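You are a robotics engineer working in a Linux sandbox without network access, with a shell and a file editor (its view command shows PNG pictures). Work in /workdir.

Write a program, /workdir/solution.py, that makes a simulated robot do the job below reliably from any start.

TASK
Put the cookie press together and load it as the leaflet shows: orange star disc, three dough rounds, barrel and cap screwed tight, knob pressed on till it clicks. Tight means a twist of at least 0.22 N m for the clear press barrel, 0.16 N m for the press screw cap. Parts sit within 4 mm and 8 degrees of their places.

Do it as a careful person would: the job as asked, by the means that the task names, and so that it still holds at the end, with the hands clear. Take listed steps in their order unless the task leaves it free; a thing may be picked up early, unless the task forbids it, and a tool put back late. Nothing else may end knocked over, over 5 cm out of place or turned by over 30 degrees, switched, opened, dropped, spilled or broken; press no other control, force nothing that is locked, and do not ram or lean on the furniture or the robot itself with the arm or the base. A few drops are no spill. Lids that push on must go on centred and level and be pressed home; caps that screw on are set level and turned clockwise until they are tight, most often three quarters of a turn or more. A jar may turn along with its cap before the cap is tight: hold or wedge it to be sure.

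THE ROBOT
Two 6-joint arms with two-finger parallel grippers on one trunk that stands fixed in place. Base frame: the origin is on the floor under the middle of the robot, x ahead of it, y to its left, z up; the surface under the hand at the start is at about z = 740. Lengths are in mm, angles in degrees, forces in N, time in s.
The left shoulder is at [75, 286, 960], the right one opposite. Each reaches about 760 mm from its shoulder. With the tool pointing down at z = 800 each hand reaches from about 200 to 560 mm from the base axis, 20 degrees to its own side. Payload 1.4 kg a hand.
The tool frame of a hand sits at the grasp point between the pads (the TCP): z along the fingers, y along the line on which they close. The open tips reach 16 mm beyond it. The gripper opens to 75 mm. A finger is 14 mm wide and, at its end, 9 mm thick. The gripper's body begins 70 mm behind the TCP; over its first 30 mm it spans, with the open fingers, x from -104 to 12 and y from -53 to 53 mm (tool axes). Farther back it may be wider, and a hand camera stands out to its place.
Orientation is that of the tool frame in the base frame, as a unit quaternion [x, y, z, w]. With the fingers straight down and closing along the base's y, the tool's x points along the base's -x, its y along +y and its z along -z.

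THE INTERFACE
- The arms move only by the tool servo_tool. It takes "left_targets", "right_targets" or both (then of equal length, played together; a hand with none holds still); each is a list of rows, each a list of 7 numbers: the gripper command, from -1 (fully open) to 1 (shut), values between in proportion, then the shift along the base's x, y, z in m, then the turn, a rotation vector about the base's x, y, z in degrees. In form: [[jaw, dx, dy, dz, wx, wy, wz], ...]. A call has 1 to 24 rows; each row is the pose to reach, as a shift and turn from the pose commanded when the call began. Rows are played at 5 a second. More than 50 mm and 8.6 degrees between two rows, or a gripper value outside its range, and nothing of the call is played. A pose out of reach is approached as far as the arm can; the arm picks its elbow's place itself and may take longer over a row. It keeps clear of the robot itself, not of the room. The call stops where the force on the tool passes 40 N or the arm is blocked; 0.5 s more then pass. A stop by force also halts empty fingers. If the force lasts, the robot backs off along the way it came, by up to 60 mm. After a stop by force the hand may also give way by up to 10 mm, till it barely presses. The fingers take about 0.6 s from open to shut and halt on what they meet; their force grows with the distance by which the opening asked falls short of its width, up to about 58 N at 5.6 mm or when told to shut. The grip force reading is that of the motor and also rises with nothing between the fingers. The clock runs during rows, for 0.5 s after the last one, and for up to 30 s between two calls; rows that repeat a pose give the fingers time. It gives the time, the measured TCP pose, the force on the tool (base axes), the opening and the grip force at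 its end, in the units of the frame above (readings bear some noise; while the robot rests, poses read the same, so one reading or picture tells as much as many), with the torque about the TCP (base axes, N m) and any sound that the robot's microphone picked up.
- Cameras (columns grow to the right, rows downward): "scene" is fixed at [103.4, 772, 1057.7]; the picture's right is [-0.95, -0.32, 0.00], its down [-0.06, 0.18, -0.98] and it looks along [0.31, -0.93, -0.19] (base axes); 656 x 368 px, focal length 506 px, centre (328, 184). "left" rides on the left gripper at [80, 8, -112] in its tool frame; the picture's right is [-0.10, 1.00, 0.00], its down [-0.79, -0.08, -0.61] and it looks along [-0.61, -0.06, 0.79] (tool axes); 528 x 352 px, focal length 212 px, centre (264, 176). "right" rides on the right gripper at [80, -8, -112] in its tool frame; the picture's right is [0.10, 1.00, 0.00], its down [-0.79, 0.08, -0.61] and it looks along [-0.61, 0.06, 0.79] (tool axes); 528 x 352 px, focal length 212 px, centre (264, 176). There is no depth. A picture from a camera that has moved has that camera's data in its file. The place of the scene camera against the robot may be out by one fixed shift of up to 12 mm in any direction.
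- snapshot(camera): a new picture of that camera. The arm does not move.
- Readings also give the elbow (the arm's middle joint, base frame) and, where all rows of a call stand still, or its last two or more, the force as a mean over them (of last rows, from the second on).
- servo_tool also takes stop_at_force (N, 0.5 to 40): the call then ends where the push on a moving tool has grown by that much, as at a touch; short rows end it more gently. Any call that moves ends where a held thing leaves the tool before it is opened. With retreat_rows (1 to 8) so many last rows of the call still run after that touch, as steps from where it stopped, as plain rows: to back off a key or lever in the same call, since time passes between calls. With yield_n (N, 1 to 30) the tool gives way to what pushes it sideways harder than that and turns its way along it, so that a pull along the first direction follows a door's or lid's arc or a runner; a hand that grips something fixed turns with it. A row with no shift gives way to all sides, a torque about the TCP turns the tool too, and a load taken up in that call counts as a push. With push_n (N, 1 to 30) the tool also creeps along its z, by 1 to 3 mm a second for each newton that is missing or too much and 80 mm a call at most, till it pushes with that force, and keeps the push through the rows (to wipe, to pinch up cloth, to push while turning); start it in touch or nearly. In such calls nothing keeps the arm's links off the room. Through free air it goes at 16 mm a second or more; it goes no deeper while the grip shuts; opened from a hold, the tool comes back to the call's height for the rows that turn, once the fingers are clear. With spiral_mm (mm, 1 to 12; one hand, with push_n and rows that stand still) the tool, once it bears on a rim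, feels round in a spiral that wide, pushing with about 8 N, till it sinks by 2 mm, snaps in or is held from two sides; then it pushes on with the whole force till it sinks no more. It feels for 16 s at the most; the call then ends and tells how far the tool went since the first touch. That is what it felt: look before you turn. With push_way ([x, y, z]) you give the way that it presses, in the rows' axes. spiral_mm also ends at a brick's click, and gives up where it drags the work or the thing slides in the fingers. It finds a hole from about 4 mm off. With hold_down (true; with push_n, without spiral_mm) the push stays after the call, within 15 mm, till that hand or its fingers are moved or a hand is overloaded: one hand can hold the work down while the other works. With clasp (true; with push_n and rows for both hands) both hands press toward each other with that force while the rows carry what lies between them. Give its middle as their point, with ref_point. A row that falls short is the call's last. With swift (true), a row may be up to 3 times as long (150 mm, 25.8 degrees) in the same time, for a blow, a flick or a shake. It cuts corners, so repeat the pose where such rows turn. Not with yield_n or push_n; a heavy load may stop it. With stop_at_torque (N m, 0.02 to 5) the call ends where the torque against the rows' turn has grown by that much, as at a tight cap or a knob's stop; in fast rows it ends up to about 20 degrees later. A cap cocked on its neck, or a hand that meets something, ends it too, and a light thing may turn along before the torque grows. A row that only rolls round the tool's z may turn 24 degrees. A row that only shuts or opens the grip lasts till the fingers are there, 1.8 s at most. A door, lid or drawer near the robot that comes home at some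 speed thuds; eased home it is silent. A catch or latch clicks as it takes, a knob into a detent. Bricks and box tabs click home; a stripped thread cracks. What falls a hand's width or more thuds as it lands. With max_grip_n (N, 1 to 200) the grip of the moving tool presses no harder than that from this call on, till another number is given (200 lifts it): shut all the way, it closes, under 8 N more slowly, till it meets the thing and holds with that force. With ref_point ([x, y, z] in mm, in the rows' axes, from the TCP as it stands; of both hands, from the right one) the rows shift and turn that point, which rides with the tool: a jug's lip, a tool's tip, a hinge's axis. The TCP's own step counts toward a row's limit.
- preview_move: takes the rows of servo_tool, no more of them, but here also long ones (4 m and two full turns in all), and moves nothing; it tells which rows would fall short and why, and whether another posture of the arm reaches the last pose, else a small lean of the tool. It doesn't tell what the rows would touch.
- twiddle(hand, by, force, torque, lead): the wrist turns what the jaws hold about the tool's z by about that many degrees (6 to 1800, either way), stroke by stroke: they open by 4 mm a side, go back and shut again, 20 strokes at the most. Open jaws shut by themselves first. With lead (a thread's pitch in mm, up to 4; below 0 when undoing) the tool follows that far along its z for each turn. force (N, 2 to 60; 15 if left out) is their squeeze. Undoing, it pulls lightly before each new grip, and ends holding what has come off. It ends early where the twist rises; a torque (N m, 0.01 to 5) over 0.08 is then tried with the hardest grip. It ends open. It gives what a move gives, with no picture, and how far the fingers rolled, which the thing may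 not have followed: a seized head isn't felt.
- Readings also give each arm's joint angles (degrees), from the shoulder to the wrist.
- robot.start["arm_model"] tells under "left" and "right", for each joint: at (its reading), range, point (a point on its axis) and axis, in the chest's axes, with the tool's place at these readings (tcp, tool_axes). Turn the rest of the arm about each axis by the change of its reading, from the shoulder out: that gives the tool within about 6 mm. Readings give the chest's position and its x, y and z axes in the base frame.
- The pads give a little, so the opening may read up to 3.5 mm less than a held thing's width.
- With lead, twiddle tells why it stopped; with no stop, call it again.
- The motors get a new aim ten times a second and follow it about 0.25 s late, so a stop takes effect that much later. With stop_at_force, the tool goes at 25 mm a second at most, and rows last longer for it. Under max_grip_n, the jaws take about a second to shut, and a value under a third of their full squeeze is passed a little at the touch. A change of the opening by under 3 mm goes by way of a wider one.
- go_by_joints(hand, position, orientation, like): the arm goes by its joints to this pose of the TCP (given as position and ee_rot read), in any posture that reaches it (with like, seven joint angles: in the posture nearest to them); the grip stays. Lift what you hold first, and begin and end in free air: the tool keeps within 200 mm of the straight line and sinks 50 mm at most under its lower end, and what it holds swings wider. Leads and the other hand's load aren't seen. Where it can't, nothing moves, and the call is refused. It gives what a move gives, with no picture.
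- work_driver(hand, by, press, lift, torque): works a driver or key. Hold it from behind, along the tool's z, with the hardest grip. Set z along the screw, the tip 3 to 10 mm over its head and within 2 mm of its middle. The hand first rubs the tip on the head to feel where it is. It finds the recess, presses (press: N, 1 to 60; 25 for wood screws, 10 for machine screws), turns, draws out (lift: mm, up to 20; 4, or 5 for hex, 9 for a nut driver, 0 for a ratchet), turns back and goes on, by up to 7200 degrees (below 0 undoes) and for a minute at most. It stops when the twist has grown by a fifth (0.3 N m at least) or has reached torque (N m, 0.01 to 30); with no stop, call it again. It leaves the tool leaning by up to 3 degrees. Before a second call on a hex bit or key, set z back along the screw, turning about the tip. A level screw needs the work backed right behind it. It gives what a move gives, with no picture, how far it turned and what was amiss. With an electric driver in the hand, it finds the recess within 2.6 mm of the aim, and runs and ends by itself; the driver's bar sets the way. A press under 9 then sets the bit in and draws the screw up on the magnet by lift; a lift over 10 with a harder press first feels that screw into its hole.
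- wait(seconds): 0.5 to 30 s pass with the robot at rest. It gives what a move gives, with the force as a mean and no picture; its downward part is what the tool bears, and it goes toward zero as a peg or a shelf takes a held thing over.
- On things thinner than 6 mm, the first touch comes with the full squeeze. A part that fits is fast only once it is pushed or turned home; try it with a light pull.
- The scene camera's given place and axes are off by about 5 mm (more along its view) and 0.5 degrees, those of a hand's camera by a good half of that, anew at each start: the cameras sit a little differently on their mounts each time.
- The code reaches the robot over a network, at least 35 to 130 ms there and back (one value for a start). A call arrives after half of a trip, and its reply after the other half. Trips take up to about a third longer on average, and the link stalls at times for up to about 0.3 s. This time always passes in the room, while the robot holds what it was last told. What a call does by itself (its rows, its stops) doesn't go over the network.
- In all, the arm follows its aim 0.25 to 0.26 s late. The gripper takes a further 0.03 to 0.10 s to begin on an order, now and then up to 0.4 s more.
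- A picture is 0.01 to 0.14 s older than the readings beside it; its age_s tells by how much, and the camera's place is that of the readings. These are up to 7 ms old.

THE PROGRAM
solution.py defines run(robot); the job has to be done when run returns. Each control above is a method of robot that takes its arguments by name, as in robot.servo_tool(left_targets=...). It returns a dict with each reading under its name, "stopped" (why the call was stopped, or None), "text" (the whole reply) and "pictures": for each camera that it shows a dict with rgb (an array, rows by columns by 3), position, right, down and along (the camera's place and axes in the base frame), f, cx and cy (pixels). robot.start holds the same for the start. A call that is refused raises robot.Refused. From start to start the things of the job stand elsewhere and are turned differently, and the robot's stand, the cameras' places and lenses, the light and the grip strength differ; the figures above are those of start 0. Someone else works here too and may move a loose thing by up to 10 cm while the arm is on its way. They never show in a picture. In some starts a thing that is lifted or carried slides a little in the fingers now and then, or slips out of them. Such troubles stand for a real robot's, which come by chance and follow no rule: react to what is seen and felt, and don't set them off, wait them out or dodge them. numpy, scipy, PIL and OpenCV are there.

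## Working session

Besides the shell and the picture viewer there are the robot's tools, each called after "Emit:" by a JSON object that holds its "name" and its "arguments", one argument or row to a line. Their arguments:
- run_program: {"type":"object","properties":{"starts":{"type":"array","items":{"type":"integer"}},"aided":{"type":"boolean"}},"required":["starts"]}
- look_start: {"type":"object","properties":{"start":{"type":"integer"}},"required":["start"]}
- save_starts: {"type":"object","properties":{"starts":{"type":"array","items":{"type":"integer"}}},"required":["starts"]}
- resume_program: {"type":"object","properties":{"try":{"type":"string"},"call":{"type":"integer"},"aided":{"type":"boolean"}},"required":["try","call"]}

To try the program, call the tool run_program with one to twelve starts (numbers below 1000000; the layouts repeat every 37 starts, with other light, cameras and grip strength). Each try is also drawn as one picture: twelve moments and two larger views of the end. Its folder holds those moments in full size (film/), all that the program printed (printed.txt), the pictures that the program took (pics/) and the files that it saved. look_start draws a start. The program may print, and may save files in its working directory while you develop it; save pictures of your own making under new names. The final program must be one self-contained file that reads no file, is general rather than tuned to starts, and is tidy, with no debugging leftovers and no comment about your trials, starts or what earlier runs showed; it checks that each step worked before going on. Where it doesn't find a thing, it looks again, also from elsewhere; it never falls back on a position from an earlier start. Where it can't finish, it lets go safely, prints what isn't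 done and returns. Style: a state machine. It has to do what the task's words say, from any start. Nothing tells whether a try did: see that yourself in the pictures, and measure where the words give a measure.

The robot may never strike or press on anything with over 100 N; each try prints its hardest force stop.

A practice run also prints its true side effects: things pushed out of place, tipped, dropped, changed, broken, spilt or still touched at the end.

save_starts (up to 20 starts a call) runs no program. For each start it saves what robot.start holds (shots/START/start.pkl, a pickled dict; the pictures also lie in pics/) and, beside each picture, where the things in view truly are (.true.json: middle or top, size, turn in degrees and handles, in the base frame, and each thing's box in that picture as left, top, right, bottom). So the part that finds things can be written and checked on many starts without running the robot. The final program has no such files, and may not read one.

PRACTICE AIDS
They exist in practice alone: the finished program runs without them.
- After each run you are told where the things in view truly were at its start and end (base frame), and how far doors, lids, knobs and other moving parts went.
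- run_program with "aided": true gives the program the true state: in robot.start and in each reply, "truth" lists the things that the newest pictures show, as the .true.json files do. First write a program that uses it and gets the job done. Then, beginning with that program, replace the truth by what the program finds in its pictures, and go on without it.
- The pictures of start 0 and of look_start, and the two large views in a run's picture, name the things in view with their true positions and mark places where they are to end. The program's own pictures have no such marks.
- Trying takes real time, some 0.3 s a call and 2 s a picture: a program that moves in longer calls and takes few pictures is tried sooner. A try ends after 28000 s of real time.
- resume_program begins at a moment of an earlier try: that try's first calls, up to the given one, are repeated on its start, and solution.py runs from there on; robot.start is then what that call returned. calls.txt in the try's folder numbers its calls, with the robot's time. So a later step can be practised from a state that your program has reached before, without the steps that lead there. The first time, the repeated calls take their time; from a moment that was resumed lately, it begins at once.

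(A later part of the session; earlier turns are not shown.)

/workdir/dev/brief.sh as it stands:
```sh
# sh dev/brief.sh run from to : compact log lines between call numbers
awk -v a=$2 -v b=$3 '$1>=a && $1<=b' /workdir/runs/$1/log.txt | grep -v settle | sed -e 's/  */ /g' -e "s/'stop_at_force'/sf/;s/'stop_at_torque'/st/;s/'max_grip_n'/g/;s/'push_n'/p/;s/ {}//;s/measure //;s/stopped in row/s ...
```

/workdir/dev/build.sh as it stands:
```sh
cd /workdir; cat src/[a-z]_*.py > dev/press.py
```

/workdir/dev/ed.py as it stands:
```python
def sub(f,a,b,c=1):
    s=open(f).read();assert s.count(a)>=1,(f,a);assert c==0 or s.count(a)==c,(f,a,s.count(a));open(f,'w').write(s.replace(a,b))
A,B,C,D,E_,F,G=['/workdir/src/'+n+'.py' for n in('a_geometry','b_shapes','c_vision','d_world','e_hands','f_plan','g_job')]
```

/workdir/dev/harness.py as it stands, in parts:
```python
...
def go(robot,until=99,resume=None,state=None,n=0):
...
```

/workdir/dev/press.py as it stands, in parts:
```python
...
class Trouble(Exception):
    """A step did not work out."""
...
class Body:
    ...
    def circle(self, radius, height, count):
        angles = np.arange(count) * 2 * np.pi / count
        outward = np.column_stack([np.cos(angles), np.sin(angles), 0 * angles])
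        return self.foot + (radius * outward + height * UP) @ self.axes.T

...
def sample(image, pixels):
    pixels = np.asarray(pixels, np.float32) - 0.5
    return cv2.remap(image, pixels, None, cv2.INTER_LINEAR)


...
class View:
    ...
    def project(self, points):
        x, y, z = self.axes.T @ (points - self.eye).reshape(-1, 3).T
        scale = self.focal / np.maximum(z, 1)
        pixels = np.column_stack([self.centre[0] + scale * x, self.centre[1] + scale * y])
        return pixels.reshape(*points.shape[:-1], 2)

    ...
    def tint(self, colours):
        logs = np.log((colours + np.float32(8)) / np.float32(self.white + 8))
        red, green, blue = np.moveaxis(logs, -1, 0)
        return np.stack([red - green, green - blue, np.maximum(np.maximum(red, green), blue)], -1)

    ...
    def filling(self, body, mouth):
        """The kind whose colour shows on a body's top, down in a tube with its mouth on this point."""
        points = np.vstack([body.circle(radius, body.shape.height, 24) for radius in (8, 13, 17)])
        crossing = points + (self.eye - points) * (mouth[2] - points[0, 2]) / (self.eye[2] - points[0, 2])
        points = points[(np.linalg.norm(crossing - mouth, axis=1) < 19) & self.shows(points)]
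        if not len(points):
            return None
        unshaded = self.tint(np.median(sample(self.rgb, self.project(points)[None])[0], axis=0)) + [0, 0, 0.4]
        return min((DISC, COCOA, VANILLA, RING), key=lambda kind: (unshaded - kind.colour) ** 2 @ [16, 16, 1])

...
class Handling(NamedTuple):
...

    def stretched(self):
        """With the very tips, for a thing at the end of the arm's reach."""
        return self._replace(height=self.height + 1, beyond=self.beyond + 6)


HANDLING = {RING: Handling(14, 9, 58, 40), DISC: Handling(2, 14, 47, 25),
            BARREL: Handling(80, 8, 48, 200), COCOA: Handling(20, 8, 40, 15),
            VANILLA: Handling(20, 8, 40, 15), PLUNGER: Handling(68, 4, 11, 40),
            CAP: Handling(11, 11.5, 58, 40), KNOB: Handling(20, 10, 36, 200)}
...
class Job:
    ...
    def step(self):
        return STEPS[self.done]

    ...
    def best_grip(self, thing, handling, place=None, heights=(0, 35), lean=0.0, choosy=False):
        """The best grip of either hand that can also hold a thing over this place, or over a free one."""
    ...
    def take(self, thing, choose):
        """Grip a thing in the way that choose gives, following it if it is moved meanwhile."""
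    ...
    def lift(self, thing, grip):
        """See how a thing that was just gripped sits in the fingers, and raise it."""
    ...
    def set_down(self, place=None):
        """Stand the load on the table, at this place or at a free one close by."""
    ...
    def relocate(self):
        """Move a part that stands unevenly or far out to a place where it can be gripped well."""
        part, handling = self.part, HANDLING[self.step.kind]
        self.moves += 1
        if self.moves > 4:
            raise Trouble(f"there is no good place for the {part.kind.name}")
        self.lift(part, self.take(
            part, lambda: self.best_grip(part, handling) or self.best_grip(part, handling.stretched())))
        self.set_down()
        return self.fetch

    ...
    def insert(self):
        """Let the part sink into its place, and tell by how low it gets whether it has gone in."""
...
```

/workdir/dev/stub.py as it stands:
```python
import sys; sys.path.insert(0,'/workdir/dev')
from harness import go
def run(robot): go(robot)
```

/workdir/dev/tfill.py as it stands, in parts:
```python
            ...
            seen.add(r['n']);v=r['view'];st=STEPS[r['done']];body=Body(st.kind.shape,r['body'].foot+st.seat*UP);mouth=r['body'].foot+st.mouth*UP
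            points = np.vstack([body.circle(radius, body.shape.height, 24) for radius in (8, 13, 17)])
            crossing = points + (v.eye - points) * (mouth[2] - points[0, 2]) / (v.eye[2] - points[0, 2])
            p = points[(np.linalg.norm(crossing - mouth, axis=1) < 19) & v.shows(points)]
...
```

View /workdir/tmp/m.png

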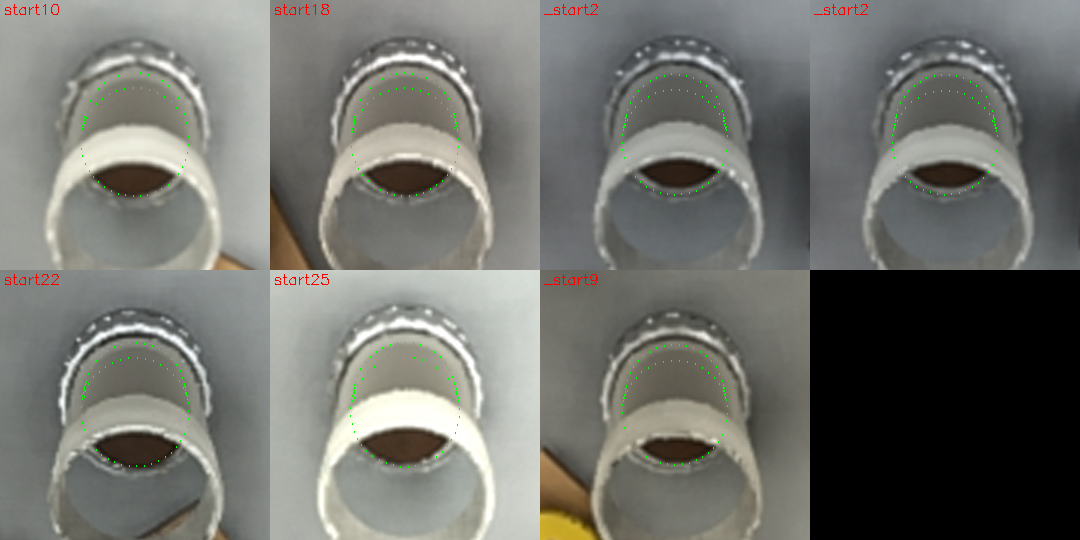

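```bash
cd /workdir; python3 - <<'E'
import sys; sys.path.insert(0,'dev')
from ed import *
sub(C,'''        points = np.vstack([body.circle(radius, body.shape.height, 24) for radius in (8, 13, 17)])
''','''        points = np.vstack([body.circle(radius, body.shape.height, 3 * radius) for radius in range(6, 19, 2)])
''')
sub(C,'''        unshaded = self.tint(np.median(sample(self.rgb, self.project(points)[None])[0], axis=0)) + [0, 0, 0.4]
''','''        tints = self.tint(sample(self.rgb, self.project(points)[None])[0])
        warmth = tints[:, 0] + tints[:, 1]
        unshaded = np.median(tints[warmth >= np.median(warmth)], axis=0) + [0, 0, 0.4]
''')
sub(F,'''    def stretched(self):
        """With the very tips, for a thing at the end of the arm's reach."""
        return self._replace(height=self.height + 1, beyond=self.beyond + 6)
''','''    def stretched(self):
        """This way, and ways with the very tips for a thing at the end of the arm's reach."""
        return [self] + [self._replace(height=self.height + 1, beyond=self.beyond + more) for more in (6, 12)]
''')
sub(G,'''        part, handling = self.part, HANDLING[self.step.kind]
        self.moves += 1
        if self.moves > 4:
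            raise Trouble(f"there is no good place for the {part.kind.name}")
        self.lift(part, self.take(
            part, lambda: self.best_grip(part, handling) or self.best_grip(part, handling.stretched())))
        self.set_down()
''','''        part, handlings = self.part, HANDLING[self.step.kind].stretched()
        if self.moves > 3:
            raise Trouble(f"there is no good place for the {part.kind.name}")
        self.lift(part, self.take(
            part, lambda: next(filter(None, (self.best_grip(part, handling) for handling in handlings)), None)))
        self.set_down()
        self.moves += 1
''')
E
sh dev/build.sh; python3 dev/tfill.py 035 | cut -c1-12,40-; cat > solution.py <<'E'
import sys; sys.path.insert(0,'/workdir/dev')
from harness import *
def run(robot): go(robot,resume='/workdir/runs/035_start2/job_412.pkl',state='fetch',n=412)
E
sh dev/brief.sh 035_start2 408 414;  sh dev/brief.sh 035_start25 415 440 170
```

```text
start10 217 ew angle 19 cocoa round
start10 261 angle 20 vanilla round
start10 286 ew angle 22 cocoa round
start18 194 ew angle 19 cocoa round
start18 240 ew angle 21 vanilla round
start18 297 ew angle 24 cocoa round
_start2 234 ew angle 20 cocoa round
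_start2 269 ew angle 20 cocoa round
_start2 318 ew angle 22 vanilla round
_start2 368 ew angle 24 cocoa round
start22 213 ew angle 19 cocoa round
start22 254 ew angle 21 vanilla round
start22 305 ew angle 24 cocoa round
start25 190 ew angle 19 cocoa round
start25 233 angle 21 vanilla round
start25 277 ew angle 24 cocoa round
_start9 213 ew angle 20 cocoa round
_start9 262 ew angle 21 vanilla round
_start9 289 ew angle 25 cocoa round
408 t641 . l tcp [464.4 341.7 890.5] yaw6 F [0.4 0.9 1.1] Tz -0.01 w 37.0 
409 t643 . l tcp [462.2 341.1 935.8] yaw6 F [-0.1 0.2 0.3] Tz 0.02 w 37.0 
409 t643 INSPECT plunger
412 t645 press True q0.41 [465.7 340.7 740. ] moved [ 0.2 -0.3 0. ] true [462, 334, 752] y-42 T0 z740 
412 t645 FETCH cap
412 t645 RELOCATE cap
412 t645 TROUBLE there is no way to take the cap
412 t645 RECOVER cap
417 t710 . l {g: 200} tcp [621.4 142.6 766.5] yaw-16 F [ 2.7 -0.1 -0.1] Tz -0.03 w 34.2 
420 t715 LINE_UP knob
422 t719 press True q0.43 [386.6 -95.3 740. ] moved [ 2.4 -1.3 0. ] true [386, -96, 752] y-152 T0 z740 ERR kno l out -2.7 side 0.7 z 2.4 pitch 25 T1
424 t722 INSERT knob
425 t724 . l {p: 5.0} foot [389.3 -97.7 916.2] yaw-50 F [-2.4 4. 0.1] Tz 0.03 w 34.2 
426 t725 . l {p: 5.0} foot [389.4 -98.1 916. ] yaw-50 F [-0.3 -0.5 3.5] Tz 0.03 w 34.2 
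426 t725 SUNK knob to 176.0 want 165
427 t726 . l foot [383.6 -92.3 916.9] yaw-51 F [-2.1 3.9 -1.5] Tz 0.01 w 34.2 
427 t726 LINE_UP knob
429 t728 press True q0.43 [385.8 -95. 740. ] moved [-0.8 0.3 0. ] true [386, -96, 752] y-152 T0 z740 ERR kno l out 0.5 side 0.4 z 0.7 pitch 25 T0
434 t736 INSERT knob
435 t737 . l {p: 5.0} foot [385.8 -95.8 907.1] yaw-51 F [ 0.4 -1.9 1.4] Tz -0.05 w 34.2 
436 t738 . l {p: 5.0} foot [385.6 -95.2 905.5] yaw-51 F [ 1.5 -1.3 2. ] Tz -0.02 w 34.2 {'heard': 'snap'}
437 t740 . l {p: 5.0} foot [385.8 -95.3 905. ] yaw-51 F [ 1.4 -2.1 4.8] Tz 0.0 w 34.2 
437 t740 SUNK knob to 165.0 want 165
438 t740 . l foot [385.7 -95.1 905.6] yaw-51 F [-3.4 4.2 -0.9] Tz -0.05 w 34.2 
439 t741 . l tcp [383.3 -91.2 932.9] yaw-50 F [-0.7 0.7 0. ] Tz 0.02 w 60.3 
440 t743 . l tcp [377.1 -83.9 976.1] yaw-50 F [-0.8 2.7 -1.3] Tz 0.0 w 60.3 
440 t743 INSPECT knob
```

```bash
cd /workdir; cp dev/stub.py solution.py
```

```text
(no output)
```

Emit:
{"name": "run_program", "arguments": {
  "starts": [2,11,12,13,14,15,16,17,19,20,23,24],
  "aided": true
}}

```text
start 2: the program ran to its end; ended at 635 s after 384 calls; force stops 0; side effects: none; picture: runs/037_start2/film.png
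truly, at the start (base frame, mm): press foot ring middle [522.0, 28.0, 752.0], turned -71.0 degrees; orange star disc middle [558.0, 171.0, 760.0], turned -90.0 degrees; cocoa dough round middle [410.0, -169.0, 752.0], turned -38.0 degrees; vanilla dough round middle [499.0, -175.0, 752.0], turned -98.0 degrees; cocoa dough round middle [435.0, 88.0, 752.0], turned 126.0 degrees; press plunger middle [744.0, 221.0, 785.0], turned 84.0 degrees; clear press barrel middle [676.0, 58.0, 787.0], turned 87.0 degrees; press screw cap middle [745.0, -153.0, 748.0], turned 110.0 degrees; red press knob middle [490.0, 244.0, 754.0], turned -20.0 degrees; yellow flower disc middle [478.0, 170.0, 760.0], turned -90.0 degrees; wooden disc rest middle [558.0, 171.0, 749.0], turned -90.0 degrees; brown carton middle [488.0, 414.0, 754.0], turned -86.0 degrees; small white board middle [563.0, -86.0, 743.0], turned -90.0 degrees; blue clover disc middle [638.0, 171.0, 760.0], turned -90.0 degrees; yellow carton middle [598.0, 414.0, 754.0], turned -95.0 degrees; clear square lid middle [533.0, -372.0, 760.0], turned -90.0 degrees
truly, at the end (base frame, mm): press foot ring middle [464.0, 325.0, 752.0], turned -65.0 degrees; cocoa dough round middle [464.0, 327.0, 813.0], turned 15.0 degrees; vanilla dough round middle [464.0, 324.0, 789.0], turned -29.0 degrees; cocoa dough round middle [463.0, 326.0, 765.0], turned 158.0 degrees; press plunger middle [464.0, 325.0, 870.0], turned 99.0 degrees; clear press barrel middle [464.0, 325.0, 800.0], turned -76.0 degrees; press screw cap middle [753.0, -153.0, 748.0], turned 111.0 degrees; red press knob middle [490.0, 244.0, 754.0], turned -20.0 degrees; brown carton middle [488.0, 414.0, 754.0], turned -86.0 degrees; clear square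 lid middle [533.0, -372.0, 760.0], turned -90.0 degrees; yellow flower disc middle [478.0, 170.0, 760.0], turned -90.0 degrees; pink cookie mailer right front ear middle [471.0, 597.0, 741.0], turned to -0.0 degrees (shut 90.0, open 0.0); pink cookie mailer right inner wall middle [550.0, 523.0, 741.0], turned to -0.0 degrees (shut 90.0, open 0.0); pink cookie mailer right wall top middle [550.0, 554.0, 741.0], turned to -0.0 degrees (shut 90.0, open 0.0); yellow carton middle [598.0, 414.0, 754.0], turned -95.0 degrees; clear gift box middle [533.0, -572.0, 758.0], turned -90.0 degrees
truly, parts that move: pink cookie mailer right inner wall turns from 90 (shut) to 0 (open) degrees: -0 at the start, -0 to -0 on the way, -0 at the end; pink cookie mailer right front ear turns from 90 (shut) to 0 (open) degrees: -0 at the start, -0 to -0 on the way, -0 at the end; pink cookie mailer right wall top turns from 90 (shut) to 0 (open) degrees: -0 at the start, -0 to -0 on the way, -0 at the end
relocate: the fingers missed the cap
relocate: there is no way to take the cap
relocate: there is no way to take the cap
relocate: there is no way to take the cap
relocate: there is no way to take the cap
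relocate: there is no way to take the cap
relocate: there is no way to take the cap
relocate: there is no way to take the cap
not done: cap, knob
done 6 t 634.9 cpu 58

start 11: the program ran to its end; ended at 990 s after 577 calls; force stops 0; side effects: none; picture: runs/037_start11/film.png
truly, at the start (base frame, mm): press foot ring middle [357.0, -200.0, 752.0], turned 7.0 degrees; orange star disc middle [415.0, 55.0, 760.0], turned -90.0 degrees; cocoa dough round middle [271.0, -58.0, 755.0], turned -35.0 degrees; vanilla dough round middle [260.0, -175.0, 752.0], turned 175.0 degrees; cocoa dough round middle [607.0, 10.0, 752.0], turned 177.0 degrees; press plunger middle [257.0, 109.0, 785.0], turned -109.0 degrees; clear press barrel middle [470.0, 169.0, 787.0], turned -37.0 degrees; press screw cap middle [523.0, -177.0, 748.0], turned -172.0 degrees; red press knob middle [580.0, 89.0, 754.0], turned 138.0 degrees; yellow flower disc middle [335.0, 55.0, 760.0], turned -90.0 degrees; wooden disc rest middle [415.0, 55.0, 749.0], turned -90.0 degrees; brown carton middle [288.0, 314.0, 754.0], turned -86.0 degrees; blue clover disc middle [495.0, 56.0, 760.0], turned -90.0 degrees; small white board middle [398.0, -51.0, 743.0], turned -78.0 degrees; yellow carton middle [398.0, 314.0, 754.0], turned -95.0 degrees; green carton middle [508.0, 314.0, 754.0], turned -87.0 degrees
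truly, at the end (base frame, mm): press foot ring middle [360.0, -200.0, 752.0], turned -2.0 degrees; cocoa dough round middle [360.0, -199.0, 765.0], turned -77.0 degrees; vanilla dough round middle [361.0, -201.0, 789.0], turned 127.0 degrees; cocoa dough round middle [361.0, -201.0, 813.0], turned -166.0 degrees; press plunger middle [360.0, -200.0, 870.0], turned -141.0 degrees; clear press barrel middle [360.0, -200.0, 800.0], turned 80.0 degrees; press screw cap middle [360.0, -200.0, 845.0], turned 3.0 degrees; red press knob middle [360.0, -200.0, 919.0], turned 142.0 degrees; brown carton middle [288.0, 314.0, 754.0], turned -86.0 degrees; clear square lid middle [333.0, -472.0, 760.0], turned -90.0 degrees; pink cookie mailer right inner wall middle [350.0, 423.0, 741.0], turned to -0.0 degrees (shut 90.0, open 0.0); pink cookie mailer right wall top middle [350.0, 454.0, 741.0], turned to -0.0 degrees (shut 90.0, open 0.0); pink cookie mailer right outer wall middle [350.0, 486.0, 741.0], turned to -0.0 degrees (shut 90.0, open 0.0); yellow carton middle [398.0, 314.0, 754.0], turned -95.0 degrees; pink cookie mailer right back ear middle [429.0, 497.0, 741.0], turned to 0.0 degrees (shut 90.0, open 0.0); pink cookie mailer middle [350.0, 609.0, 741.0], turned -90.0 degrees
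truly, parts that move: pink cookie mailer right inner wall turns from 90 (shut) to 0 (open) degrees: -0 at the start, -0 to -0 on the way, -0 at the end; pink cookie mailer right wall top turns from 90 (shut) to 0 (open) degrees: -0 at the start, -0 to -0 on the way, -0 at the end; pink cookie mailer right outer wall turns from 90 (shut) to 0 (open) degrees: -0 at the start, -0 to -0 on the way, -0 at the end; pink cookie mailer right back ear turns from 90 (shut) to 0 (open) degrees: 0 at the start, 0 to 0 on the way, 0 at the end; pink cookie mailer right front ear turns from 90 (shut) to 0 (open) degrees: -0 at the start, -0 to -0 on the way, -0 at the end; pink cookie mailer front wall turns from 90 (shut) to 0 (open) degrees: 0 at the start, 0 to 0 on the way, 0 at the end
fetch: the plunger doesn't stay put
done 8 t 990.2 cpu 72

start 12: the program ran to its end; ended at 722 s after 439 calls; force stops 0; side effects: none; picture: runs/037_start12/film.png
truly, at the start (base frame, mm): press foot ring middle [264.0, 87.0, 752.0], turned 2.0 degrees; orange star disc middle [384.0, 217.0, 760.0], turned -93.0 degrees; cocoa dough round middle [304.0, -41.0, 755.0], turned 79.0 degrees; vanilla dough round middle [606.0, 32.0, 752.0], turned -102.0 degrees; cocoa dough round middle [529.0, 50.0, 752.0], turned -112.0 degrees; press plunger middle [531.0, 330.0, 785.0], turned -77.0 degrees; clear press barrel middle [552.0, 186.0, 787.0], turned 65.0 degrees; press screw cap middle [434.0, 80.0, 748.0], turned 43.0 degrees; red press knob middle [409.0, 336.0, 754.0], turned -96.0 degrees; yellow flower disc middle [304.0, 221.0, 760.0], turned -93.0 degrees; clear square lid middle [333.0, -322.0, 760.0], turned -90.0 degrees; clear gift box middle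 [333.0, -522.0, 758.0], turned -90.0 degrees; wooden disc rest middle [384.0, 217.0, 749.0], turned -93.0 degrees; red divider strip middle [466.0, -427.0, 760.0], turned -90.0 degrees; brown carton middle [288.0, 464.0, 754.0], turned -86.0 degrees; blue clover disc middle [464.0, 214.0, 760.0], turned -93.0 degrees
truly, at the end (base frame, mm): press foot ring middle [345.0, 38.0, 752.0], turned -21.0 degrees; cocoa dough round middle [346.0, 39.0, 765.0], turned 81.0 degrees; vanilla dough round middle [346.0, 39.0, 789.0], turned 138.0 degrees; cocoa dough round middle [345.0, 39.0, 813.0], turned -149.0 degrees; press plunger middle [345.0, 39.0, 870.0], turned -164.0 degrees; clear press barrel middle [345.0, 38.0, 800.0], turned 106.0 degrees; press screw cap middle [345.0, 38.0, 845.0], turned -158.0 degrees; red press knob middle [345.0, 39.0, 919.0], turned -145.0 degrees; clear square lid middle [333.0, -322.0, 760.0], turned -90.0 degrees; yellow flower disc middle [304.0, 221.0, 760.0], turned -93.0 degrees; yellow carton middle [398.0, 464.0, 754.0], turned -95.0 degrees; clear gift box middle [333.0, -522.0, 758.0], turned -90.0 degrees; wooden disc rest middle [384.0, 217.0, 749.0], turned -93.0 degrees; red divider strip middle [466.0, -427.0, 760.0], turned -90.0 degrees; red divider strip middle [499.0, -427.0, 760.0], turned -90.0 degrees; blue clover disc middle [464.0, 214.0, 760.0], turned -93.0 degrees
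truly, parts that move: pink cookie mailer right inner wall turns from 90 (shut) to 0 (open) degrees: -0 at the start, -0 to -0 on the way, -0 at the end
line_up: the left hand lost its load
done 8 t 722.2 cpu 53

start 13: the program ran to its end; ended at 949 s after 565 calls; force stops 0; side effects: none; picture: runs/037_start13/film.png
truly, at the start (base frame, mm): press foot ring middle [509.0, 322.0, 752.0], turned -71.0 degrees; orange star disc middle [467.0, 201.0, 760.0], turned -84.0 degrees; cocoa dough round middle [476.0, -114.0, 752.0], turned -10.0 degrees; vanilla dough round middle [431.0, -7.0, 758.0], turned -111.0 degrees; cocoa dough round middle [626.0, 171.0, 752.0], turned 68.0 degrees; press plunger middle [515.0, 114.0, 785.0], turned 119.0 degrees; clear press barrel middle [426.0, 94.0, 787.0], turned 40.0 degrees; press screw cap middle [686.0, -106.0, 748.0], turned 154.0 degrees; red press knob middle [689.0, 344.0, 754.0], turned -126.0 degrees; yellow flower disc middle [388.0, 192.0, 760.0], turned -84.0 degrees; wooden disc rest middle [467.0, 201.0, 749.0], turned -84.0 degrees; brown carton middle [388.0, 464.0, 754.0], turned -86.0 degrees; small white board middle [504.0, -15.0, 743.0], turned -100.0 degrees; blue clover disc middle [547.0, 210.0, 760.0], turned -84.0 degrees; yellow carton middle [498.0, 464.0, 754.0], turned -95.0 degrees; clear square lid middle [433.0, -322.0, 760.0], turned -90.0 degrees
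truly, at the end (base frame, mm): press foot ring middle [364.0, -81.0, 752.0], turned -86.0 degrees; cocoa dough round middle [364.0, -81.0, 765.0], turned 0.0 degrees; vanilla dough round middle [364.0, -80.0, 789.0], turned -100.0 degrees; cocoa dough round middle [365.0, -82.0, 813.0], turned 112.0 degrees; press plunger middle [364.0, -81.0, 870.0], turned 86.0 degrees; clear press barrel middle [364.0, -81.0, 800.0], turned 111.0 degrees; press screw cap middle [364.0, -81.0, 845.0], turned -10.0 degrees; red press knob middle [364.0, -81.0, 919.0], turned 153.0 degrees; clear square lid middle [433.0, -322.0, 760.0], turned -90.0 degrees; clear gift box middle [433.0, -522.0, 758.0], turned -90.0 degrees; yellow flower disc middle [388.0, 192.0, 760.0], turned -84.0 degrees; yellow carton middle [498.0, 464.0, 754.0], turned -95.0 degrees; wooden disc rest middle [467.0, 201.0, 749.0], turned -84.0 degrees; red divider strip middle [566.0, -427.0, 760.0], turned -90.0 degrees; blue clover disc middle [547.0, 210.0, 760.0], turned -84.0 degrees; red divider strip middle [599.0, -427.0, 760.0], turned -90.0 degrees
truly, parts that move: pink cookie mailer right inner wall turns from 90 (shut) to 0 (open) degrees: -0 at the start, -0 to -0 on the way, -0 at the end; pink cookie mailer right front ear turns from 90 (shut) to 0 (open) degrees: -0 at the start, -0 to -0 on the way, -0 at the end
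tamp: the disc didn't lie flat
tamp: the disc didn't lie flat
tamp: the disc didn't lie flat
tamp: the disc didn't lie flat
tamp: the disc didn't lie flat
tamp: the disc didn't lie flat
done 8 t 949.4 cpu 59

start 14: the program ran to its end; ended at 818 s after 481 calls; force stops 0; side effects: none; picture: runs/037_start14/film.png
truly, at the start (base frame, mm): press foot ring middle [548.0, -141.0, 752.0], turned 164.0 degrees; orange star disc middle [476.0, -50.0, 760.0], turned -92.0 degrees; cocoa dough round middle [572.0, -323.0, 752.0], turned -104.0 degrees; vanilla dough round middle [369.0, -128.0, 752.0], turned 145.0 degrees; cocoa dough round middle [559.0, -261.0, 757.0], turned 2.0 degrees; press plunger middle [441.0, -316.0, 785.0], turned -68.0 degrees; clear press barrel middle [653.0, 31.0, 787.0], turned -172.0 degrees; press screw cap middle [673.0, -245.0, 748.0], turned 105.0 degrees; red press knob middle [548.0, 81.0, 754.0], turned -41.0 degrees; yellow flower disc middle [396.0, -47.0, 760.0], turned -92.0 degrees; small white board middle [445.0, -234.0, 743.0], turned -91.0 degrees; brown carton middle [388.0, 264.0, 754.0], turned -86.0 degrees; wooden disc rest middle [476.0, -50.0, 749.0], turned -92.0 degrees; yellow carton middle [498.0, 264.0, 754.0], turned -95.0 degrees; blue clover disc middle [556.0, -52.0, 760.0], turned -92.0 degrees; clear square lid middle [433.0, -522.0, 760.0], turned -90.0 degrees
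truly, at the end (base frame, mm): press foot ring middle [364.0, 43.0, 752.0], turned -80.0 degrees; cocoa dough round middle [365.0, 42.0, 813.0], turned -37.0 degrees; vanilla dough round middle [363.0, 44.0, 789.0], turned 99.0 degrees; cocoa dough round middle [363.0, 42.0, 765.0], turned 70.0 degrees; press plunger middle [363.0, 44.0, 870.0], turned -117.0 degrees; clear press barrel middle [364.0, 43.0, 800.0], turned 52.0 degrees; press screw cap middle [364.0, 43.0, 845.0], turned -26.0 degrees; red press knob middle [363.0, 44.0, 919.0], turned -56.0 degrees; pink cookie mailer right front ear middle [371.0, 447.0, 741.0], turned to -0.0 degrees (shut 90.0, open 0.0); brown carton middle [388.0, 264.0, 754.0], turned -86.0 degrees; pink cookie mailer front wall middle [370.0, 559.0, 741.0], turned to 0.0 degrees (shut 90.0, open 0.0); pink cookie mailer right wall top middle [450.0, 404.0, 741.0], turned to -0.0 degrees (shut 90.0, open 0.0); pink cookie mailer right inner wall middle [450.0, 373.0, 741.0], turned to -0.0 degrees (shut 90.0, open 0.0); pink cookie mailer right outer wall middle [450.0, 436.0, 741.0], turned to -0.0 degrees (shut 90.0, open 0.0); clear square lid middle [433.0, -522.0, 760.0], turned -90.0 degrees; small white board middle [445.0, -234.0, 743.0], turned -91.0 degrees
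truly, parts that move: pink cookie mailer right inner wall turns from 90 (shut) to 0 (open) degrees: -0 at the start, -0 to -0 on the way, -0 at the end; pink cookie mailer right front ear turns from 90 (shut) to 0 (open) degrees: -0 at the start, -0 to -0 on the way, -0 at the end; pink cookie mailer right wall top turns from 90 (shut) to 0 (open) degrees: -0 at the start, -0 to -0 on the way, -0 at the end; pink cookie mailer right outer wall turns from 90 (shut) to 0 (open) degrees: -0 at the start, -0 to -0 on the way, -0 at the end; pink cookie mailer front wall turns from 90 (shut) to 0 (open) degrees: 0 at the start, 0 to 0 on the way, 0 at the end
done 8 t 818.2 cpu 56

start 15: the program ran to its end; ended at 282 s after 170 calls; force stops 0; side effects: none; picture: runs/037_start15/film.png
truly, at the start (base frame, mm): press foot ring middle [510.0, -19.0, 752.0], turned -93.0 degrees; orange star disc middle [294.0, 49.0, 760.0], turned -84.0 degrees; cocoa dough round middle [530.0, -269.0, 752.0], turned -159.0 degrees; vanilla dough round middle [203.0, -80.0, 752.0], turned 127.0 degrees; cocoa dough round middle [239.0, -277.0, 752.0], turned 148.0 degrees; press plunger middle [280.0, -104.0, 785.0], turned 57.0 degrees; clear press barrel middle [410.0, 146.0, 787.0], turned 50.0 degrees; press screw cap middle [539.0, -147.0, 748.0], turned 144.0 degrees; red press knob middle [383.0, -88.0, 754.0], turned -90.0 degrees; yellow flower disc middle [214.0, 41.0, 760.0], turned -84.0 degrees; wooden disc rest middle [294.0, 49.0, 749.0], turned -84.0 degrees; small white board middle [313.0, -186.0, 743.0], turned -90.0 degrees; blue clover disc middle [373.0, 57.0, 760.0], turned -84.0 degrees; clear square lid middle [283.0, -472.0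, 760.0], turned -90.0 degrees; brown carton middle [238.0, 314.0, 754.0], turned -86.0 degrees; yellow carton middle [348.0, 314.0, 754.0], turned -95.0 degrees
truly, at the end (base frame, mm): press foot ring middle [338.0, -38.0, 752.0], turned 69.0 degrees; orange star disc middle [294.0, 49.0, 760.0], turned -84.0 degrees; cocoa dough round middle [530.0, -269.0, 752.0], turned -159.0 degrees; vanilla dough round middle [203.0, -80.0, 752.0], turned 127.0 degrees; cocoa dough round middle [239.0, -277.0, 752.0], turned 148.0 degrees; press plunger middle [280.0, -104.0, 785.0], turned 57.0 degrees; clear press barrel middle [410.0, 146.0, 787.0], turned 50.0 degrees; press screw cap middle [539.0, -147.0, 748.0], turned 144.0 degrees; red press knob middle [383.0, -88.0, 754.0], turned -90.0 degrees; brown carton middle [238.0, 314.0, 754.0], turned -86.0 degrees; clear square lid middle [283.0, -472.0, 760.0], turned -90.0 degrees; pink cookie mailer right inner wall middle [300.0, 423.0, 741.0], turned to -0.0 degrees (shut 90.0, open 0.0); pink cookie mailer right wall top middle [300.0, 454.0, 741.0], turned to -0.0 degrees (shut 90.0, open 0.0); yellow carton middle [348.0, 314.0, 754.0], turned -95.0 degrees; pink cookie mailer right outer wall middle [300.0, 486.0, 741.0], turned to -0.0 degrees (shut 90.0, open 0.0); pink cookie mailer right back ear middle [379.0, 497.0, 741.0], turned to 0.0 degrees (shut 90.0, open 0.0)
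truly, parts that move: pink cookie mailer right inner wall turns from 90 (shut) to 0 (open) degrees: -0 at the start, -0 to -0 on the way, -0 at the end; pink cookie mailer right back ear turns from 90 (shut) to 0 (open) degrees: 0 at the start, 0 to 0 on the way, 0 at the end; pink cookie mailer right wall top turns from 90 (shut) to 0 (open) degrees: -0 at the start, -0 to -0 on the way, -0 at the end; pink cookie mailer right outer wall turns from 90 (shut) to 0 (open) degrees: -0 at the start, -0 to -0 on the way, -0 at the end; pink cookie mailer right lid wing turns from 90 (shut) to 0 (open) degrees: 0 at the start, 0 to 0 on the way, 0 at the end; pink cookie mailer right front ear turns from 90 (shut) to 0 (open) degrees: -0 at the start, -0 to -0 on the way, -0 at the end
fetch: the fingers missed the orange disc
fetch: the fingers missed the orange disc
fetch: the fingers missed the orange disc
fetch: the fingers missed the orange disc
fetch: the fingers missed the orange disc
fetch: the fingers missed the orange disc
fetch: the fingers missed the orange disc
fetch: the fingers missed the orange disc
not done: orange disc, barrel, cocoa round, vanilla round, cocoa round, plunger, cap, knob
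done 0 t 281.9 cpu 40

start 16: the program ran to its end; ended at 748 s after 435 calls; force stops 0; side effects: none; picture: runs/037_start16/film.png
truly, at the start (base frame, mm): press foot ring middle [540.0, 170.0, 752.0], turned -28.0 degrees; orange star disc middle [355.0, 202.0, 760.0], turned -99.0 degrees; cocoa dough round middle [423.0, -21.0, 758.0], turned 120.0 degrees; vanilla dough round middle [332.0, 64.0, 752.0], turned -166.0 degrees; cocoa dough round middle [265.0, 75.0, 752.0], turned 178.0 degrees; press plunger middle [403.0, 297.0, 785.0], turned -110.0 degrees; clear press barrel middle [562.0, 65.0, 787.0], turned 34.0 degrees; press screw cap middle [362.0, -119.0, 748.0], turned -93.0 degrees; red press knob middle [429.0, 93.0, 754.0], turned -120.0 degrees; small white board middle [363.0, -36.0, 743.0], turned -90.0 degrees; yellow flower disc middle [276.0, 215.0, 760.0], turned -99.0 degrees; wooden disc rest middle [355.0, 202.0, 749.0], turned -99.0 degrees; blue clover disc middle [434.0, 189.0, 760.0], turned -99.0 degrees; brown carton middle [288.0, 464.0, 754.0], turned -86.0 degrees; clear square lid middle [333.0, -322.0, 760.0], turned -90.0 degrees; yellow carton middle [398.0, 464.0, 754.0], turned -95.0 degrees
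truly, at the end (base frame, mm): press foot ring middle [282.0, -133.0, 752.0], turned -133.0 degrees; cocoa dough round middle [281.0, -131.0, 765.0], turned 85.0 degrees; vanilla dough round middle [282.0, -131.0, 789.0], turned -174.0 degrees; cocoa dough round middle [281.0, -132.0, 813.0], turned 151.0 degrees; press plunger middle [282.0, -132.0, 870.0], turned 180.0 degrees; clear press barrel middle [282.0, -133.0, 800.0], turned 156.0 degrees; press screw cap middle [282.0, -133.0, 845.0], turned 70.0 degrees; red press knob middle [282.0, -132.0, 919.0], turned -131.0 degrees; brown carton middle [288.0, 464.0, 754.0], turned -86.0 degrees; clear square lid middle [333.0, -322.0, 760.0], turned -90.0 degrees; yellow flower disc middle [276.0, 215.0, 760.0], turned -99.0 degrees; clear gift box middle [333.0, -522.0, 758.0], turned -90.0 degrees; yellow carton middle [398.0, 464.0, 754.0], turned -95.0 degrees; red divider strip middle [466.0, -427.0, 760.0], turned -90.0 degrees; wooden disc rest middle [355.0, 202.0, 749.0], turned -99.0 degrees; red divider strip middle [499.0, -427.0, 760.0], turned -90.0 degrees
truly, parts that move: pink cookie mailer right inner wall turns from 90 (shut) to 0 (open) degrees: -0 at the start, -0 to -0 on the way, -0 at the end
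done 8 t 747.5 cpu 52

start 17: the program ran to its end; ended at 765 s after 441 calls; force stops 0; side effects: none; picture: runs/037_start17/film.png
truly, at the start (base frame, mm): press foot ring middle [269.0, -75.0, 752.0], turned 62.0 degrees; orange star disc middle [393.0, 61.0, 760.0], turned -84.0 degrees; cocoa dough round middle [235.0, -244.0, 755.0], turned -175.0 degrees; vanilla dough round middle [350.0, -271.0, 752.0], turned 97.0 degrees; cocoa dough round middle [383.0, -87.0, 752.0], turned 77.0 degrees; press plunger middle [526.0, -221.0, 785.0], turned -135.0 degrees; clear press barrel middle [564.0, 188.0, 787.0], turned 113.0 degrees; press screw cap middle [558.0, -50.0, 748.0], turned 180.0 degrees; red press knob middle [455.0, 161.0, 754.0], turned 41.0 degrees; yellow flower disc middle [313.0, 52.0, 760.0], turned -84.0 degrees; small white board middle [334.0, -193.0, 743.0], turned -90.0 degrees; wooden disc rest middle [393.0, 61.0, 749.0], turned -84.0 degrees; blue clover disc middle [472.0, 69.0, 760.0], turned -84.0 degrees; brown carton middle [288.0, 314.0, 754.0], turned -86.0 degrees; yellow carton middle [398.0, 314.0, 754.0], turned -95.0 degrees; green carton middle [508.0, 314.0, 754.0], turned -87.0 degrees
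truly, at the end (base frame, mm): press foot ring middle [266.0, -76.0, 752.0], turned 113.0 degrees; cocoa dough round middle [266.0, -76.0, 813.0], turned 75.0 degrees; vanilla dough round middle [265.0, -77.0, 789.0], turned 117.0 degrees; cocoa dough round middle [267.0, -75.0, 765.0], turned 83.0 degrees; press plunger middle [266.0, -76.0, 870.0], turned -43.0 degrees; clear press barrel middle [266.0, -76.0, 800.0], turned -89.0 degrees; press screw cap middle [266.0, -76.0, 845.0], turned 111.0 degrees; red press knob middle [266.0, -76.0, 919.0], turned -62.0 degrees; clear square lid middle [333.0, -472.0, 760.0], turned -90.0 degrees; pink cookie mailer right inner wall middle [350.0, 423.0, 741.0], turned to -0.0 degrees (shut 90.0, open 0.0); pink cookie mailer right outer wall middle [350.0, 486.0, 741.0], turned to -0.0 degrees (shut 90.0, open 0.0); yellow carton middle [398.0, 314.0, 754.0], turned -95.0 degrees; pink cookie mailer right back ear middle [429.0, 497.0, 741.0], turned to 0.0 degrees (shut 90.0, open 0.0); small white board middle [334.0, -193.0, 743.0], turned -90.0 degrees; green carton middle [508.0, 314.0, 754.0], turned -87.0 degrees; red divider strip middle [466.0, -577.0, 760.0], turned -90.0 degrees
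truly, parts that move: pink cookie mailer right inner wall turns from 90 (shut) to 0 (open) degrees: -0 at the start, -0 to -0 on the way, -0 at the end; pink cookie mailer right wall top turns from 90 (shut) to 0 (open) degrees: -0 at the start, -0 to -0 on the way, -0 at the end; pink cookie mailer right outer wall turns from 90 (shut) to 0 (open) degrees: -0 at the start, -0 to -0 on the way, -0 at the end; pink cookie mailer right back ear turns from 90 (shut) to 0 (open) degrees: 0 at the start, 0 to 0 on the way, 0 at the end; pink cookie mailer right front ear turns from 90 (shut) to 0 (open) degrees: -0 at the start, -0 to -0 on the way, -0 at the end; pink cookie mailer front wall turns from 90 (shut) to 0 (open) degrees: 0 at the start, 0 to 0 on the way, 0 at the end; pink cookie mailer right lid wing turns from 90 (shut) to 0 (open) degrees: 0 at the start, 0 to 0 on the way, 0 at the end; pink cookie mailer back wall turns from 90 (shut) to 0 (open) degrees: -0 at the start, -0 to -0 on the way, -0 at the end
line_up: the right hand lost its load
done 8 t 764.6 cpu 55

start 19: the program ran to its end; ended at 204 s after 121 calls; force stops 0; side effects: none; picture: runs/037_start19/film.png
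truly, at the start (base frame, mm): press foot ring middle [487.0, 123.0, 752.0], turned 85.0 degrees; orange star disc middle [433.0, 204.0, 760.0], turned -88.0 degrees; cocoa dough round middle [478.0, 28.0, 758.0], turned -51.0 degrees; vanilla dough round middle [307.0, 14.0, 755.0], turned 79.0 degrees; cocoa dough round middle [383.0, -36.0, 756.0], turned -176.0 degrees; press plunger middle [542.0, -123.0, 785.0], turned -175.0 degrees; clear press barrel middle [485.0, 307.0, 787.0], turned 28.0 degrees; press screw cap middle [625.0, 11.0, 748.0], turned -172.0 degrees; red press knob middle [609.0, 181.0, 754.0], turned 72.0 degrees; clear square lid middle [383.0, -322.0, 760.0], turned -90.0 degrees; clear gift box middle [383.0, -522.0, 758.0], turned -90.0 degrees; yellow flower disc middle [353.0, 201.0, 760.0], turned -88.0 degrees; red divider strip middle [516.0, -427.0, 760.0], turned -90.0 degrees; wooden disc rest middle [433.0, 204.0, 749.0], turned -88.0 degrees; red divider strip middle [549.0, -427.0, 760.0], turned -90.0 degrees; blue clover disc middle [513.0, 206.0, 760.0], turned -88.0 degrees
truly, at the end (base frame, mm): press foot ring middle [291.0, -114.0, 752.0], turned 62.0 degrees; orange star disc middle [290.0, -114.0, 750.0], turned -173.0 degrees; cocoa dough round middle [478.0, 28.0, 758.0], turned -51.0 degrees; vanilla dough round middle [307.0, 14.0, 755.0], turned 79.0 degrees; cocoa dough round middle [383.0, -36.0, 756.0], turned -176.0 degrees; press plunger middle [542.0, -123.0, 785.0], turned -175.0 degrees; clear press barrel middle [291.0, -114.0, 805.0], turned -102.0 degrees; press screw cap middle [625.0, 11.0, 748.0], turned -172.0 degrees; red press knob middle [609.0, 181.0, 754.0], turned 72.0 degrees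; clear square lid middle [383.0, -322.0, 760.0], turned -90.0 degrees; clear gift box middle [383.0, -522.0, 758.0], turned -90.0 degrees; yellow flower disc middle [353.0, 201.0, 760.0], turned -88.0 degrees; wooden disc rest middle [433.0, 204.0, 749.0], turned -88.0 degrees; red divider strip middle [516.0, -427.0, 760.0], turned -90.0 degrees; red divider strip middle [549.0, -427.0, 760.0], turned -90.0 degrees; blue clover disc middle [513.0, 206.0, 760.0], turned -88.0 degrees
truly, parts that move: pink cookie mailer right inner wall turns from 90 (shut) to 0 (open) degrees: -0 at the start, -0 to -0 on the way, -0 at the end
line_up: the press doesn't stay put
recover: the barrel can't be set down
recover: the barrel can't be set down
recover: the barrel can't be set down
recover: the barrel can't be set down
recover: the barrel can't be set down
recover: the barrel can't be set down
recover: the barrel can't be set down
not done: barrel, cocoa round, vanilla round, cocoa round, plunger, cap, knob
done 1 t 203.6 cpu 31

start 20: the program ran to its end; ended at 419 s after 190 calls; force stops 0; side effects: none; picture: runs/037_start20/film.png
truly, at the start (base frame, mm): press foot ring middle [463.0, 9.0, 752.0], turned -116.0 degrees; orange star disc middle [418.0, 105.0, 760.0], turned -91.0 degrees; cocoa dough round middle [441.0, -204.0, 752.0], turned -12.0 degrees; vanilla dough round middle [464.0, -86.0, 756.0], turned -148.0 degrees; cocoa dough round middle [362.0, 237.0, 752.0], turned 165.0 degrees; press plunger middle [647.0, 41.0, 785.0], turned 117.0 degrees; clear press barrel middle [352.0, -28.0, 787.0], turned 129.0 degrees; press screw cap middle [657.0, -155.0, 748.0], turned 32.0 degrees; red press knob middle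 [433.0, 176.0, 754.0], turned 58.0 degrees; yellow flower disc middle [338.0, 106.0, 760.0], turned -91.0 degrees; clear square lid middle [383.0, -422.0, 760.0], turned -90.0 degrees; brown carton middle [338.0, 364.0, 754.0], turned -86.0 degrees; wooden disc rest middle [418.0, 105.0, 749.0], turned -91.0 degrees; yellow carton middle [448.0, 364.0, 754.0], turned -95.0 degrees; blue clover disc middle [498.0, 104.0, 760.0], turned -91.0 degrees; clear gift box middle [383.0, -622.0, 758.0], turned -90.0 degrees
truly, at the end (base frame, mm): press foot ring middle [299.0, 25.0, 752.0], turned 50.0 degrees; orange star disc middle [299.0, 25.0, 750.0], turned 3.0 degrees; cocoa dough round middle [441.0, -204.0, 752.0], turned -12.0 degrees; vanilla dough round middle [464.0, -86.0, 756.0], turned -148.0 degrees; cocoa dough round middle [362.0, 237.0, 752.0], turned 165.0 degrees; press plunger middle [647.0, 41.0, 785.0], turned 117.0 degrees; clear press barrel middle [383.0, -63.0, 787.0], turned 132.0 degrees; press screw cap middle [657.0, -155.0, 748.0], turned 32.0 degrees; red press knob middle [433.0, 176.0, 754.0], turned 58.0 degrees; brown carton middle [338.0, 364.0, 754.0], turned -86.0 degrees; clear square lid middle [383.0, -422.0, 760.0], turned -90.0 degrees; pink cookie mailer right front ear middle [321.0, 547.0, 741.0], turned to -0.0 degrees (shut 90.0, open 0.0); pink cookie mailer right inner wall middle [400.0, 473.0, 741.0], turned to -0.0 degrees (shut 90.0, open 0.0); yellow carton middle [448.0, 364.0, 754.0], turned -95.0 degrees; pink cookie mailer right wall top middle [400.0, 504.0, 741.0], turned to -0.0 degrees (shut 90.0, open 0.0); pink cookie mailer right outer wall middle [400.0, 536.0, 741.0], turned to -0.0 degrees (shut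 90.0, open 0.0)
truly, parts that move: pink cookie mailer right inner wall turns from 90 (shut) to 0 (open) degrees: -0 at the start, -0 to -0 on the way, -0 at the end; pink cookie mailer right wall top turns from 90 (shut) to 0 (open) degrees: -0 at the start, -0 to -0 on the way, -0 at the end; pink cookie mailer right front ear turns from 90 (shut) to 0 (open) degrees: -0 at the start, -0 to -0 on the way, -0 at the end; pink cookie mailer right outer wall turns from 90 (shut) to 0 (open) degrees: -0 at the start, -0 to -0 on the way, -0 at the end
tamp: the disc didn't lie flat
tamp: the disc didn't lie flat
tamp: the disc didn't lie flat
tamp: the disc didn't lie flat
tamp: the disc didn't lie flat
tamp: the disc didn't lie flat
tamp: the disc didn't lie flat
tamp: the disc didn't lie flat
not done: orange disc, barrel, cocoa round, vanilla round, cocoa round, plunger, cap, knob
done 0 t 418.9 cpu 33

start 23: the program ran to its end; ended at 667 s after 379 calls; force stops 0; side effects: none; picture: runs/037_start23/film.png
truly, at the start (base frame, mm): press foot ring middle [285.0, -76.0, 752.0], turned -103.0 degrees; orange star disc middle [344.0, 69.0, 760.0], turned -89.0 degrees; cocoa dough round middle [243.0, -272.0, 752.0], turned -140.0 degrees; vanilla dough round middle [455.0, -104.0, 752.0], turned -171.0 degrees; cocoa dough round middle [508.0, 117.0, 752.0], turned 69.0 degrees; press plunger middle [582.0, -72.0, 785.0], turned -16.0 degrees; clear press barrel middle [362.0, 242.0, 787.0], turned -123.0 degrees; press screw cap middle [528.0, -254.0, 748.0], turned 24.0 degrees; red press knob middle [355.0, 0.0, 754.0], turned 93.0 degrees; yellow flower disc middle [264.0, 68.0, 760.0], turned -89.0 degrees; wooden disc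 rest middle [344.0, 69.0, 749.0], turned -89.0 degrees; small white board middle [363.0, -186.0, 743.0], turned -90.0 degrees; blue clover disc middle [424.0, 70.0, 760.0], turned -89.0 degrees; brown carton middle [288.0, 314.0, 754.0], turned -86.0 degrees; yellow carton middle [398.0, 314.0, 754.0], turned -95.0 degrees; green carton middle [508.0, 314.0, 754.0], turned -87.0 degrees
truly, at the end (base frame, mm): press foot ring middle [298.0, -74.0, 752.0], turned -112.0 degrees; cocoa dough round middle [297.0, -74.0, 765.0], turned -96.0 degrees; vanilla dough round middle [298.0, -72.0, 789.0], turned -165.0 degrees; cocoa dough round middle [299.0, -73.0, 813.0], turned 28.0 degrees; press plunger middle [298.0, -73.0, 870.0], turned -1.0 degrees; clear press barrel middle [298.0, -74.0, 800.0], turned -11.0 degrees; press screw cap middle [298.0, -74.0, 845.0], turned -83.0 degrees; red press knob middle [298.0, -73.0, 919.0], turned 46.0 degrees; brown carton middle [288.0, 314.0, 754.0], turned -86.0 degrees; pink cookie mailer right front ear middle [271.0, 497.0, 741.0], turned to -0.0 degrees (shut 90.0, open 0.0); clear square lid middle [333.0, -472.0, 760.0], turned -90.0 degrees; pink cookie mailer right inner wall middle [350.0, 423.0, 741.0], turned to -0.0 degrees (shut 90.0, open 0.0); pink cookie mailer right wall top middle [350.0, 454.0, 741.0], turned to -0.0 degrees (shut 90.0, open 0.0); pink cookie mailer right outer wall middle [350.0, 486.0, 741.0], turned to -0.0 degrees (shut 90.0, open 0.0); yellow carton middle [398.0, 314.0, 754.0], turned -95.0 degrees; pink cookie mailer front wall middle [270.0, 609.0, 741.0], turned to 0.0 degrees (shut 90.0, open 0.0)
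truly, parts that move: pink cookie mailer right inner wall turns from 90 (shut) to 0 (open) degrees: -0 at the start, -0 to -0 on the way, -0 at the end; pink cookie mailer right wall top turns from 90 (shut) to 0 (open) degrees: -0 at the start, -0 to -0 on the way, -0 at the end; pink cookie mailer right outer wall turns from 90 (shut) to 0 (open) degrees: -0 at the start, -0 to -0 on the way, -0 at the end; pink cookie mailer right back ear turns from 90 (shut) to 0 (open) degrees: 0 at the start, 0 to 0 on the way, 0 at the end; pink cookie mailer right front ear turns from 90 (shut) to 0 (open) degrees: -0 at the start, -0 to -0 on the way, -0 at the end; pink cookie mailer front wall turns from 90 (shut) to 0 (open) degrees: 0 at the start, 0 to 0 on the way, 0 at the end
done 8 t 667.2 cpu 51

start 24: the program ran to its end; ended at 733 s after 438 calls; force stops 0; side effects: none; picture: runs/037_start24/film.png
truly, at the start (base frame, mm): press foot ring middle [336.0, -45.0, 752.0], turned -175.0 degrees; orange star disc middle [485.0, 126.0, 760.0], turned -104.0 degrees; cocoa dough round middle [528.0, -218.0, 752.0], turned -135.0 degrees; vanilla dough round middle [645.0, 88.0, 752.0], turned -76.0 degrees; cocoa dough round middle [299.0, -214.0, 752.0], turned -135.0 degrees; press plunger middle [413.0, -215.0, 785.0], turned -105.0 degrees; clear press barrel middle [507.0, -22.0, 787.0], turned 156.0 degrees; press screw cap middle [623.0, -187.0, 748.0], turned -173.0 degrees; red press knob middle [629.0, -77.0, 754.0], turned -165.0 degrees; small white board middle [413.0, -136.0, 743.0], turned -90.0 degrees; yellow flower disc middle [408.0, 145.0, 760.0], turned -104.0 degrees; clear square lid middle [383.0, -422.0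, 760.0], turned -90.0 degrees; wooden disc rest middle [485.0, 126.0, 749.0], turned -104.0 degrees; blue clover disc middle [563.0, 106.0, 760.0], turned -104.0 degrees; brown carton middle [338.0, 364.0, 754.0], turned -86.0 degrees; red divider strip middle [516.0, -527.0, 760.0], turned -90.0 degrees
truly, at the end (base frame, mm): press foot ring middle [341.0, -48.0, 752.0], turned 174.0 degrees; cocoa dough round middle [343.0, -48.0, 813.0], turned -77.0 degrees; vanilla dough round middle [341.0, -49.0, 789.0], turned -72.0 degrees; cocoa dough round middle [342.0, -48.0, 765.0], turned -154.0 degrees; press plunger middle [341.0, -48.0, 870.0], turned -80.0 degrees; clear press barrel middle [341.0, -48.0, 800.0], turned -33.0 degrees; press screw cap middle [341.0, -48.0, 845.0], turned 27.0 degrees; clear square lid middle [383.0, -422.0, 760.0], turned -90.0 degrees; clear gift box middle [383.0, -622.0, 758.0], turned -90.0 degrees; yellow flower disc middle [408.0, 145.0, 760.0], turned -104.0 degrees; red divider strip middle [516.0, -527.0, 760.0], turned -90.0 degrees; small white board middle [413.0, -136.0, 743.0], turned -90.0 degrees; green carton middle [558.0, 364.0, 754.0], turned -87.0 degrees; red divider strip middle [549.0, -527.0, 760.0], turned -90.0 degrees; wooden strip rack middle [566.0, -527.0, 749.0], turned -90.0 degrees; red divider strip middle [582.0, -527.0, 760.0], turned -90.0 degrees
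truly, parts that move: pink cookie mailer right inner wall turns from 90 (shut) to 0 (open) degrees: -0 at the start, -0 to -0 on the way, -0 at the end; pink cookie mailer right wall top turns from 90 (shut) to 0 (open) degrees: -0 at the start, -0 to -0 on the way, -0 at the end; pink cookie mailer right front ear turns from 90 (shut) to 0 (open) degrees: -0 at the start, -0 to -0 on the way, -0 at the end; pink cookie mailer right outer wall turns from 90 (shut) to 0 (open) degrees: -0 at the start, -0 to -0 on the way, -0 at the end; pink cookie mailer front wall turns from 90 (shut) to 0 (open) degrees: 0 at the start, 0 to 0 on the way, 0 at the end
done 8 t 732.6 cpu 55
```

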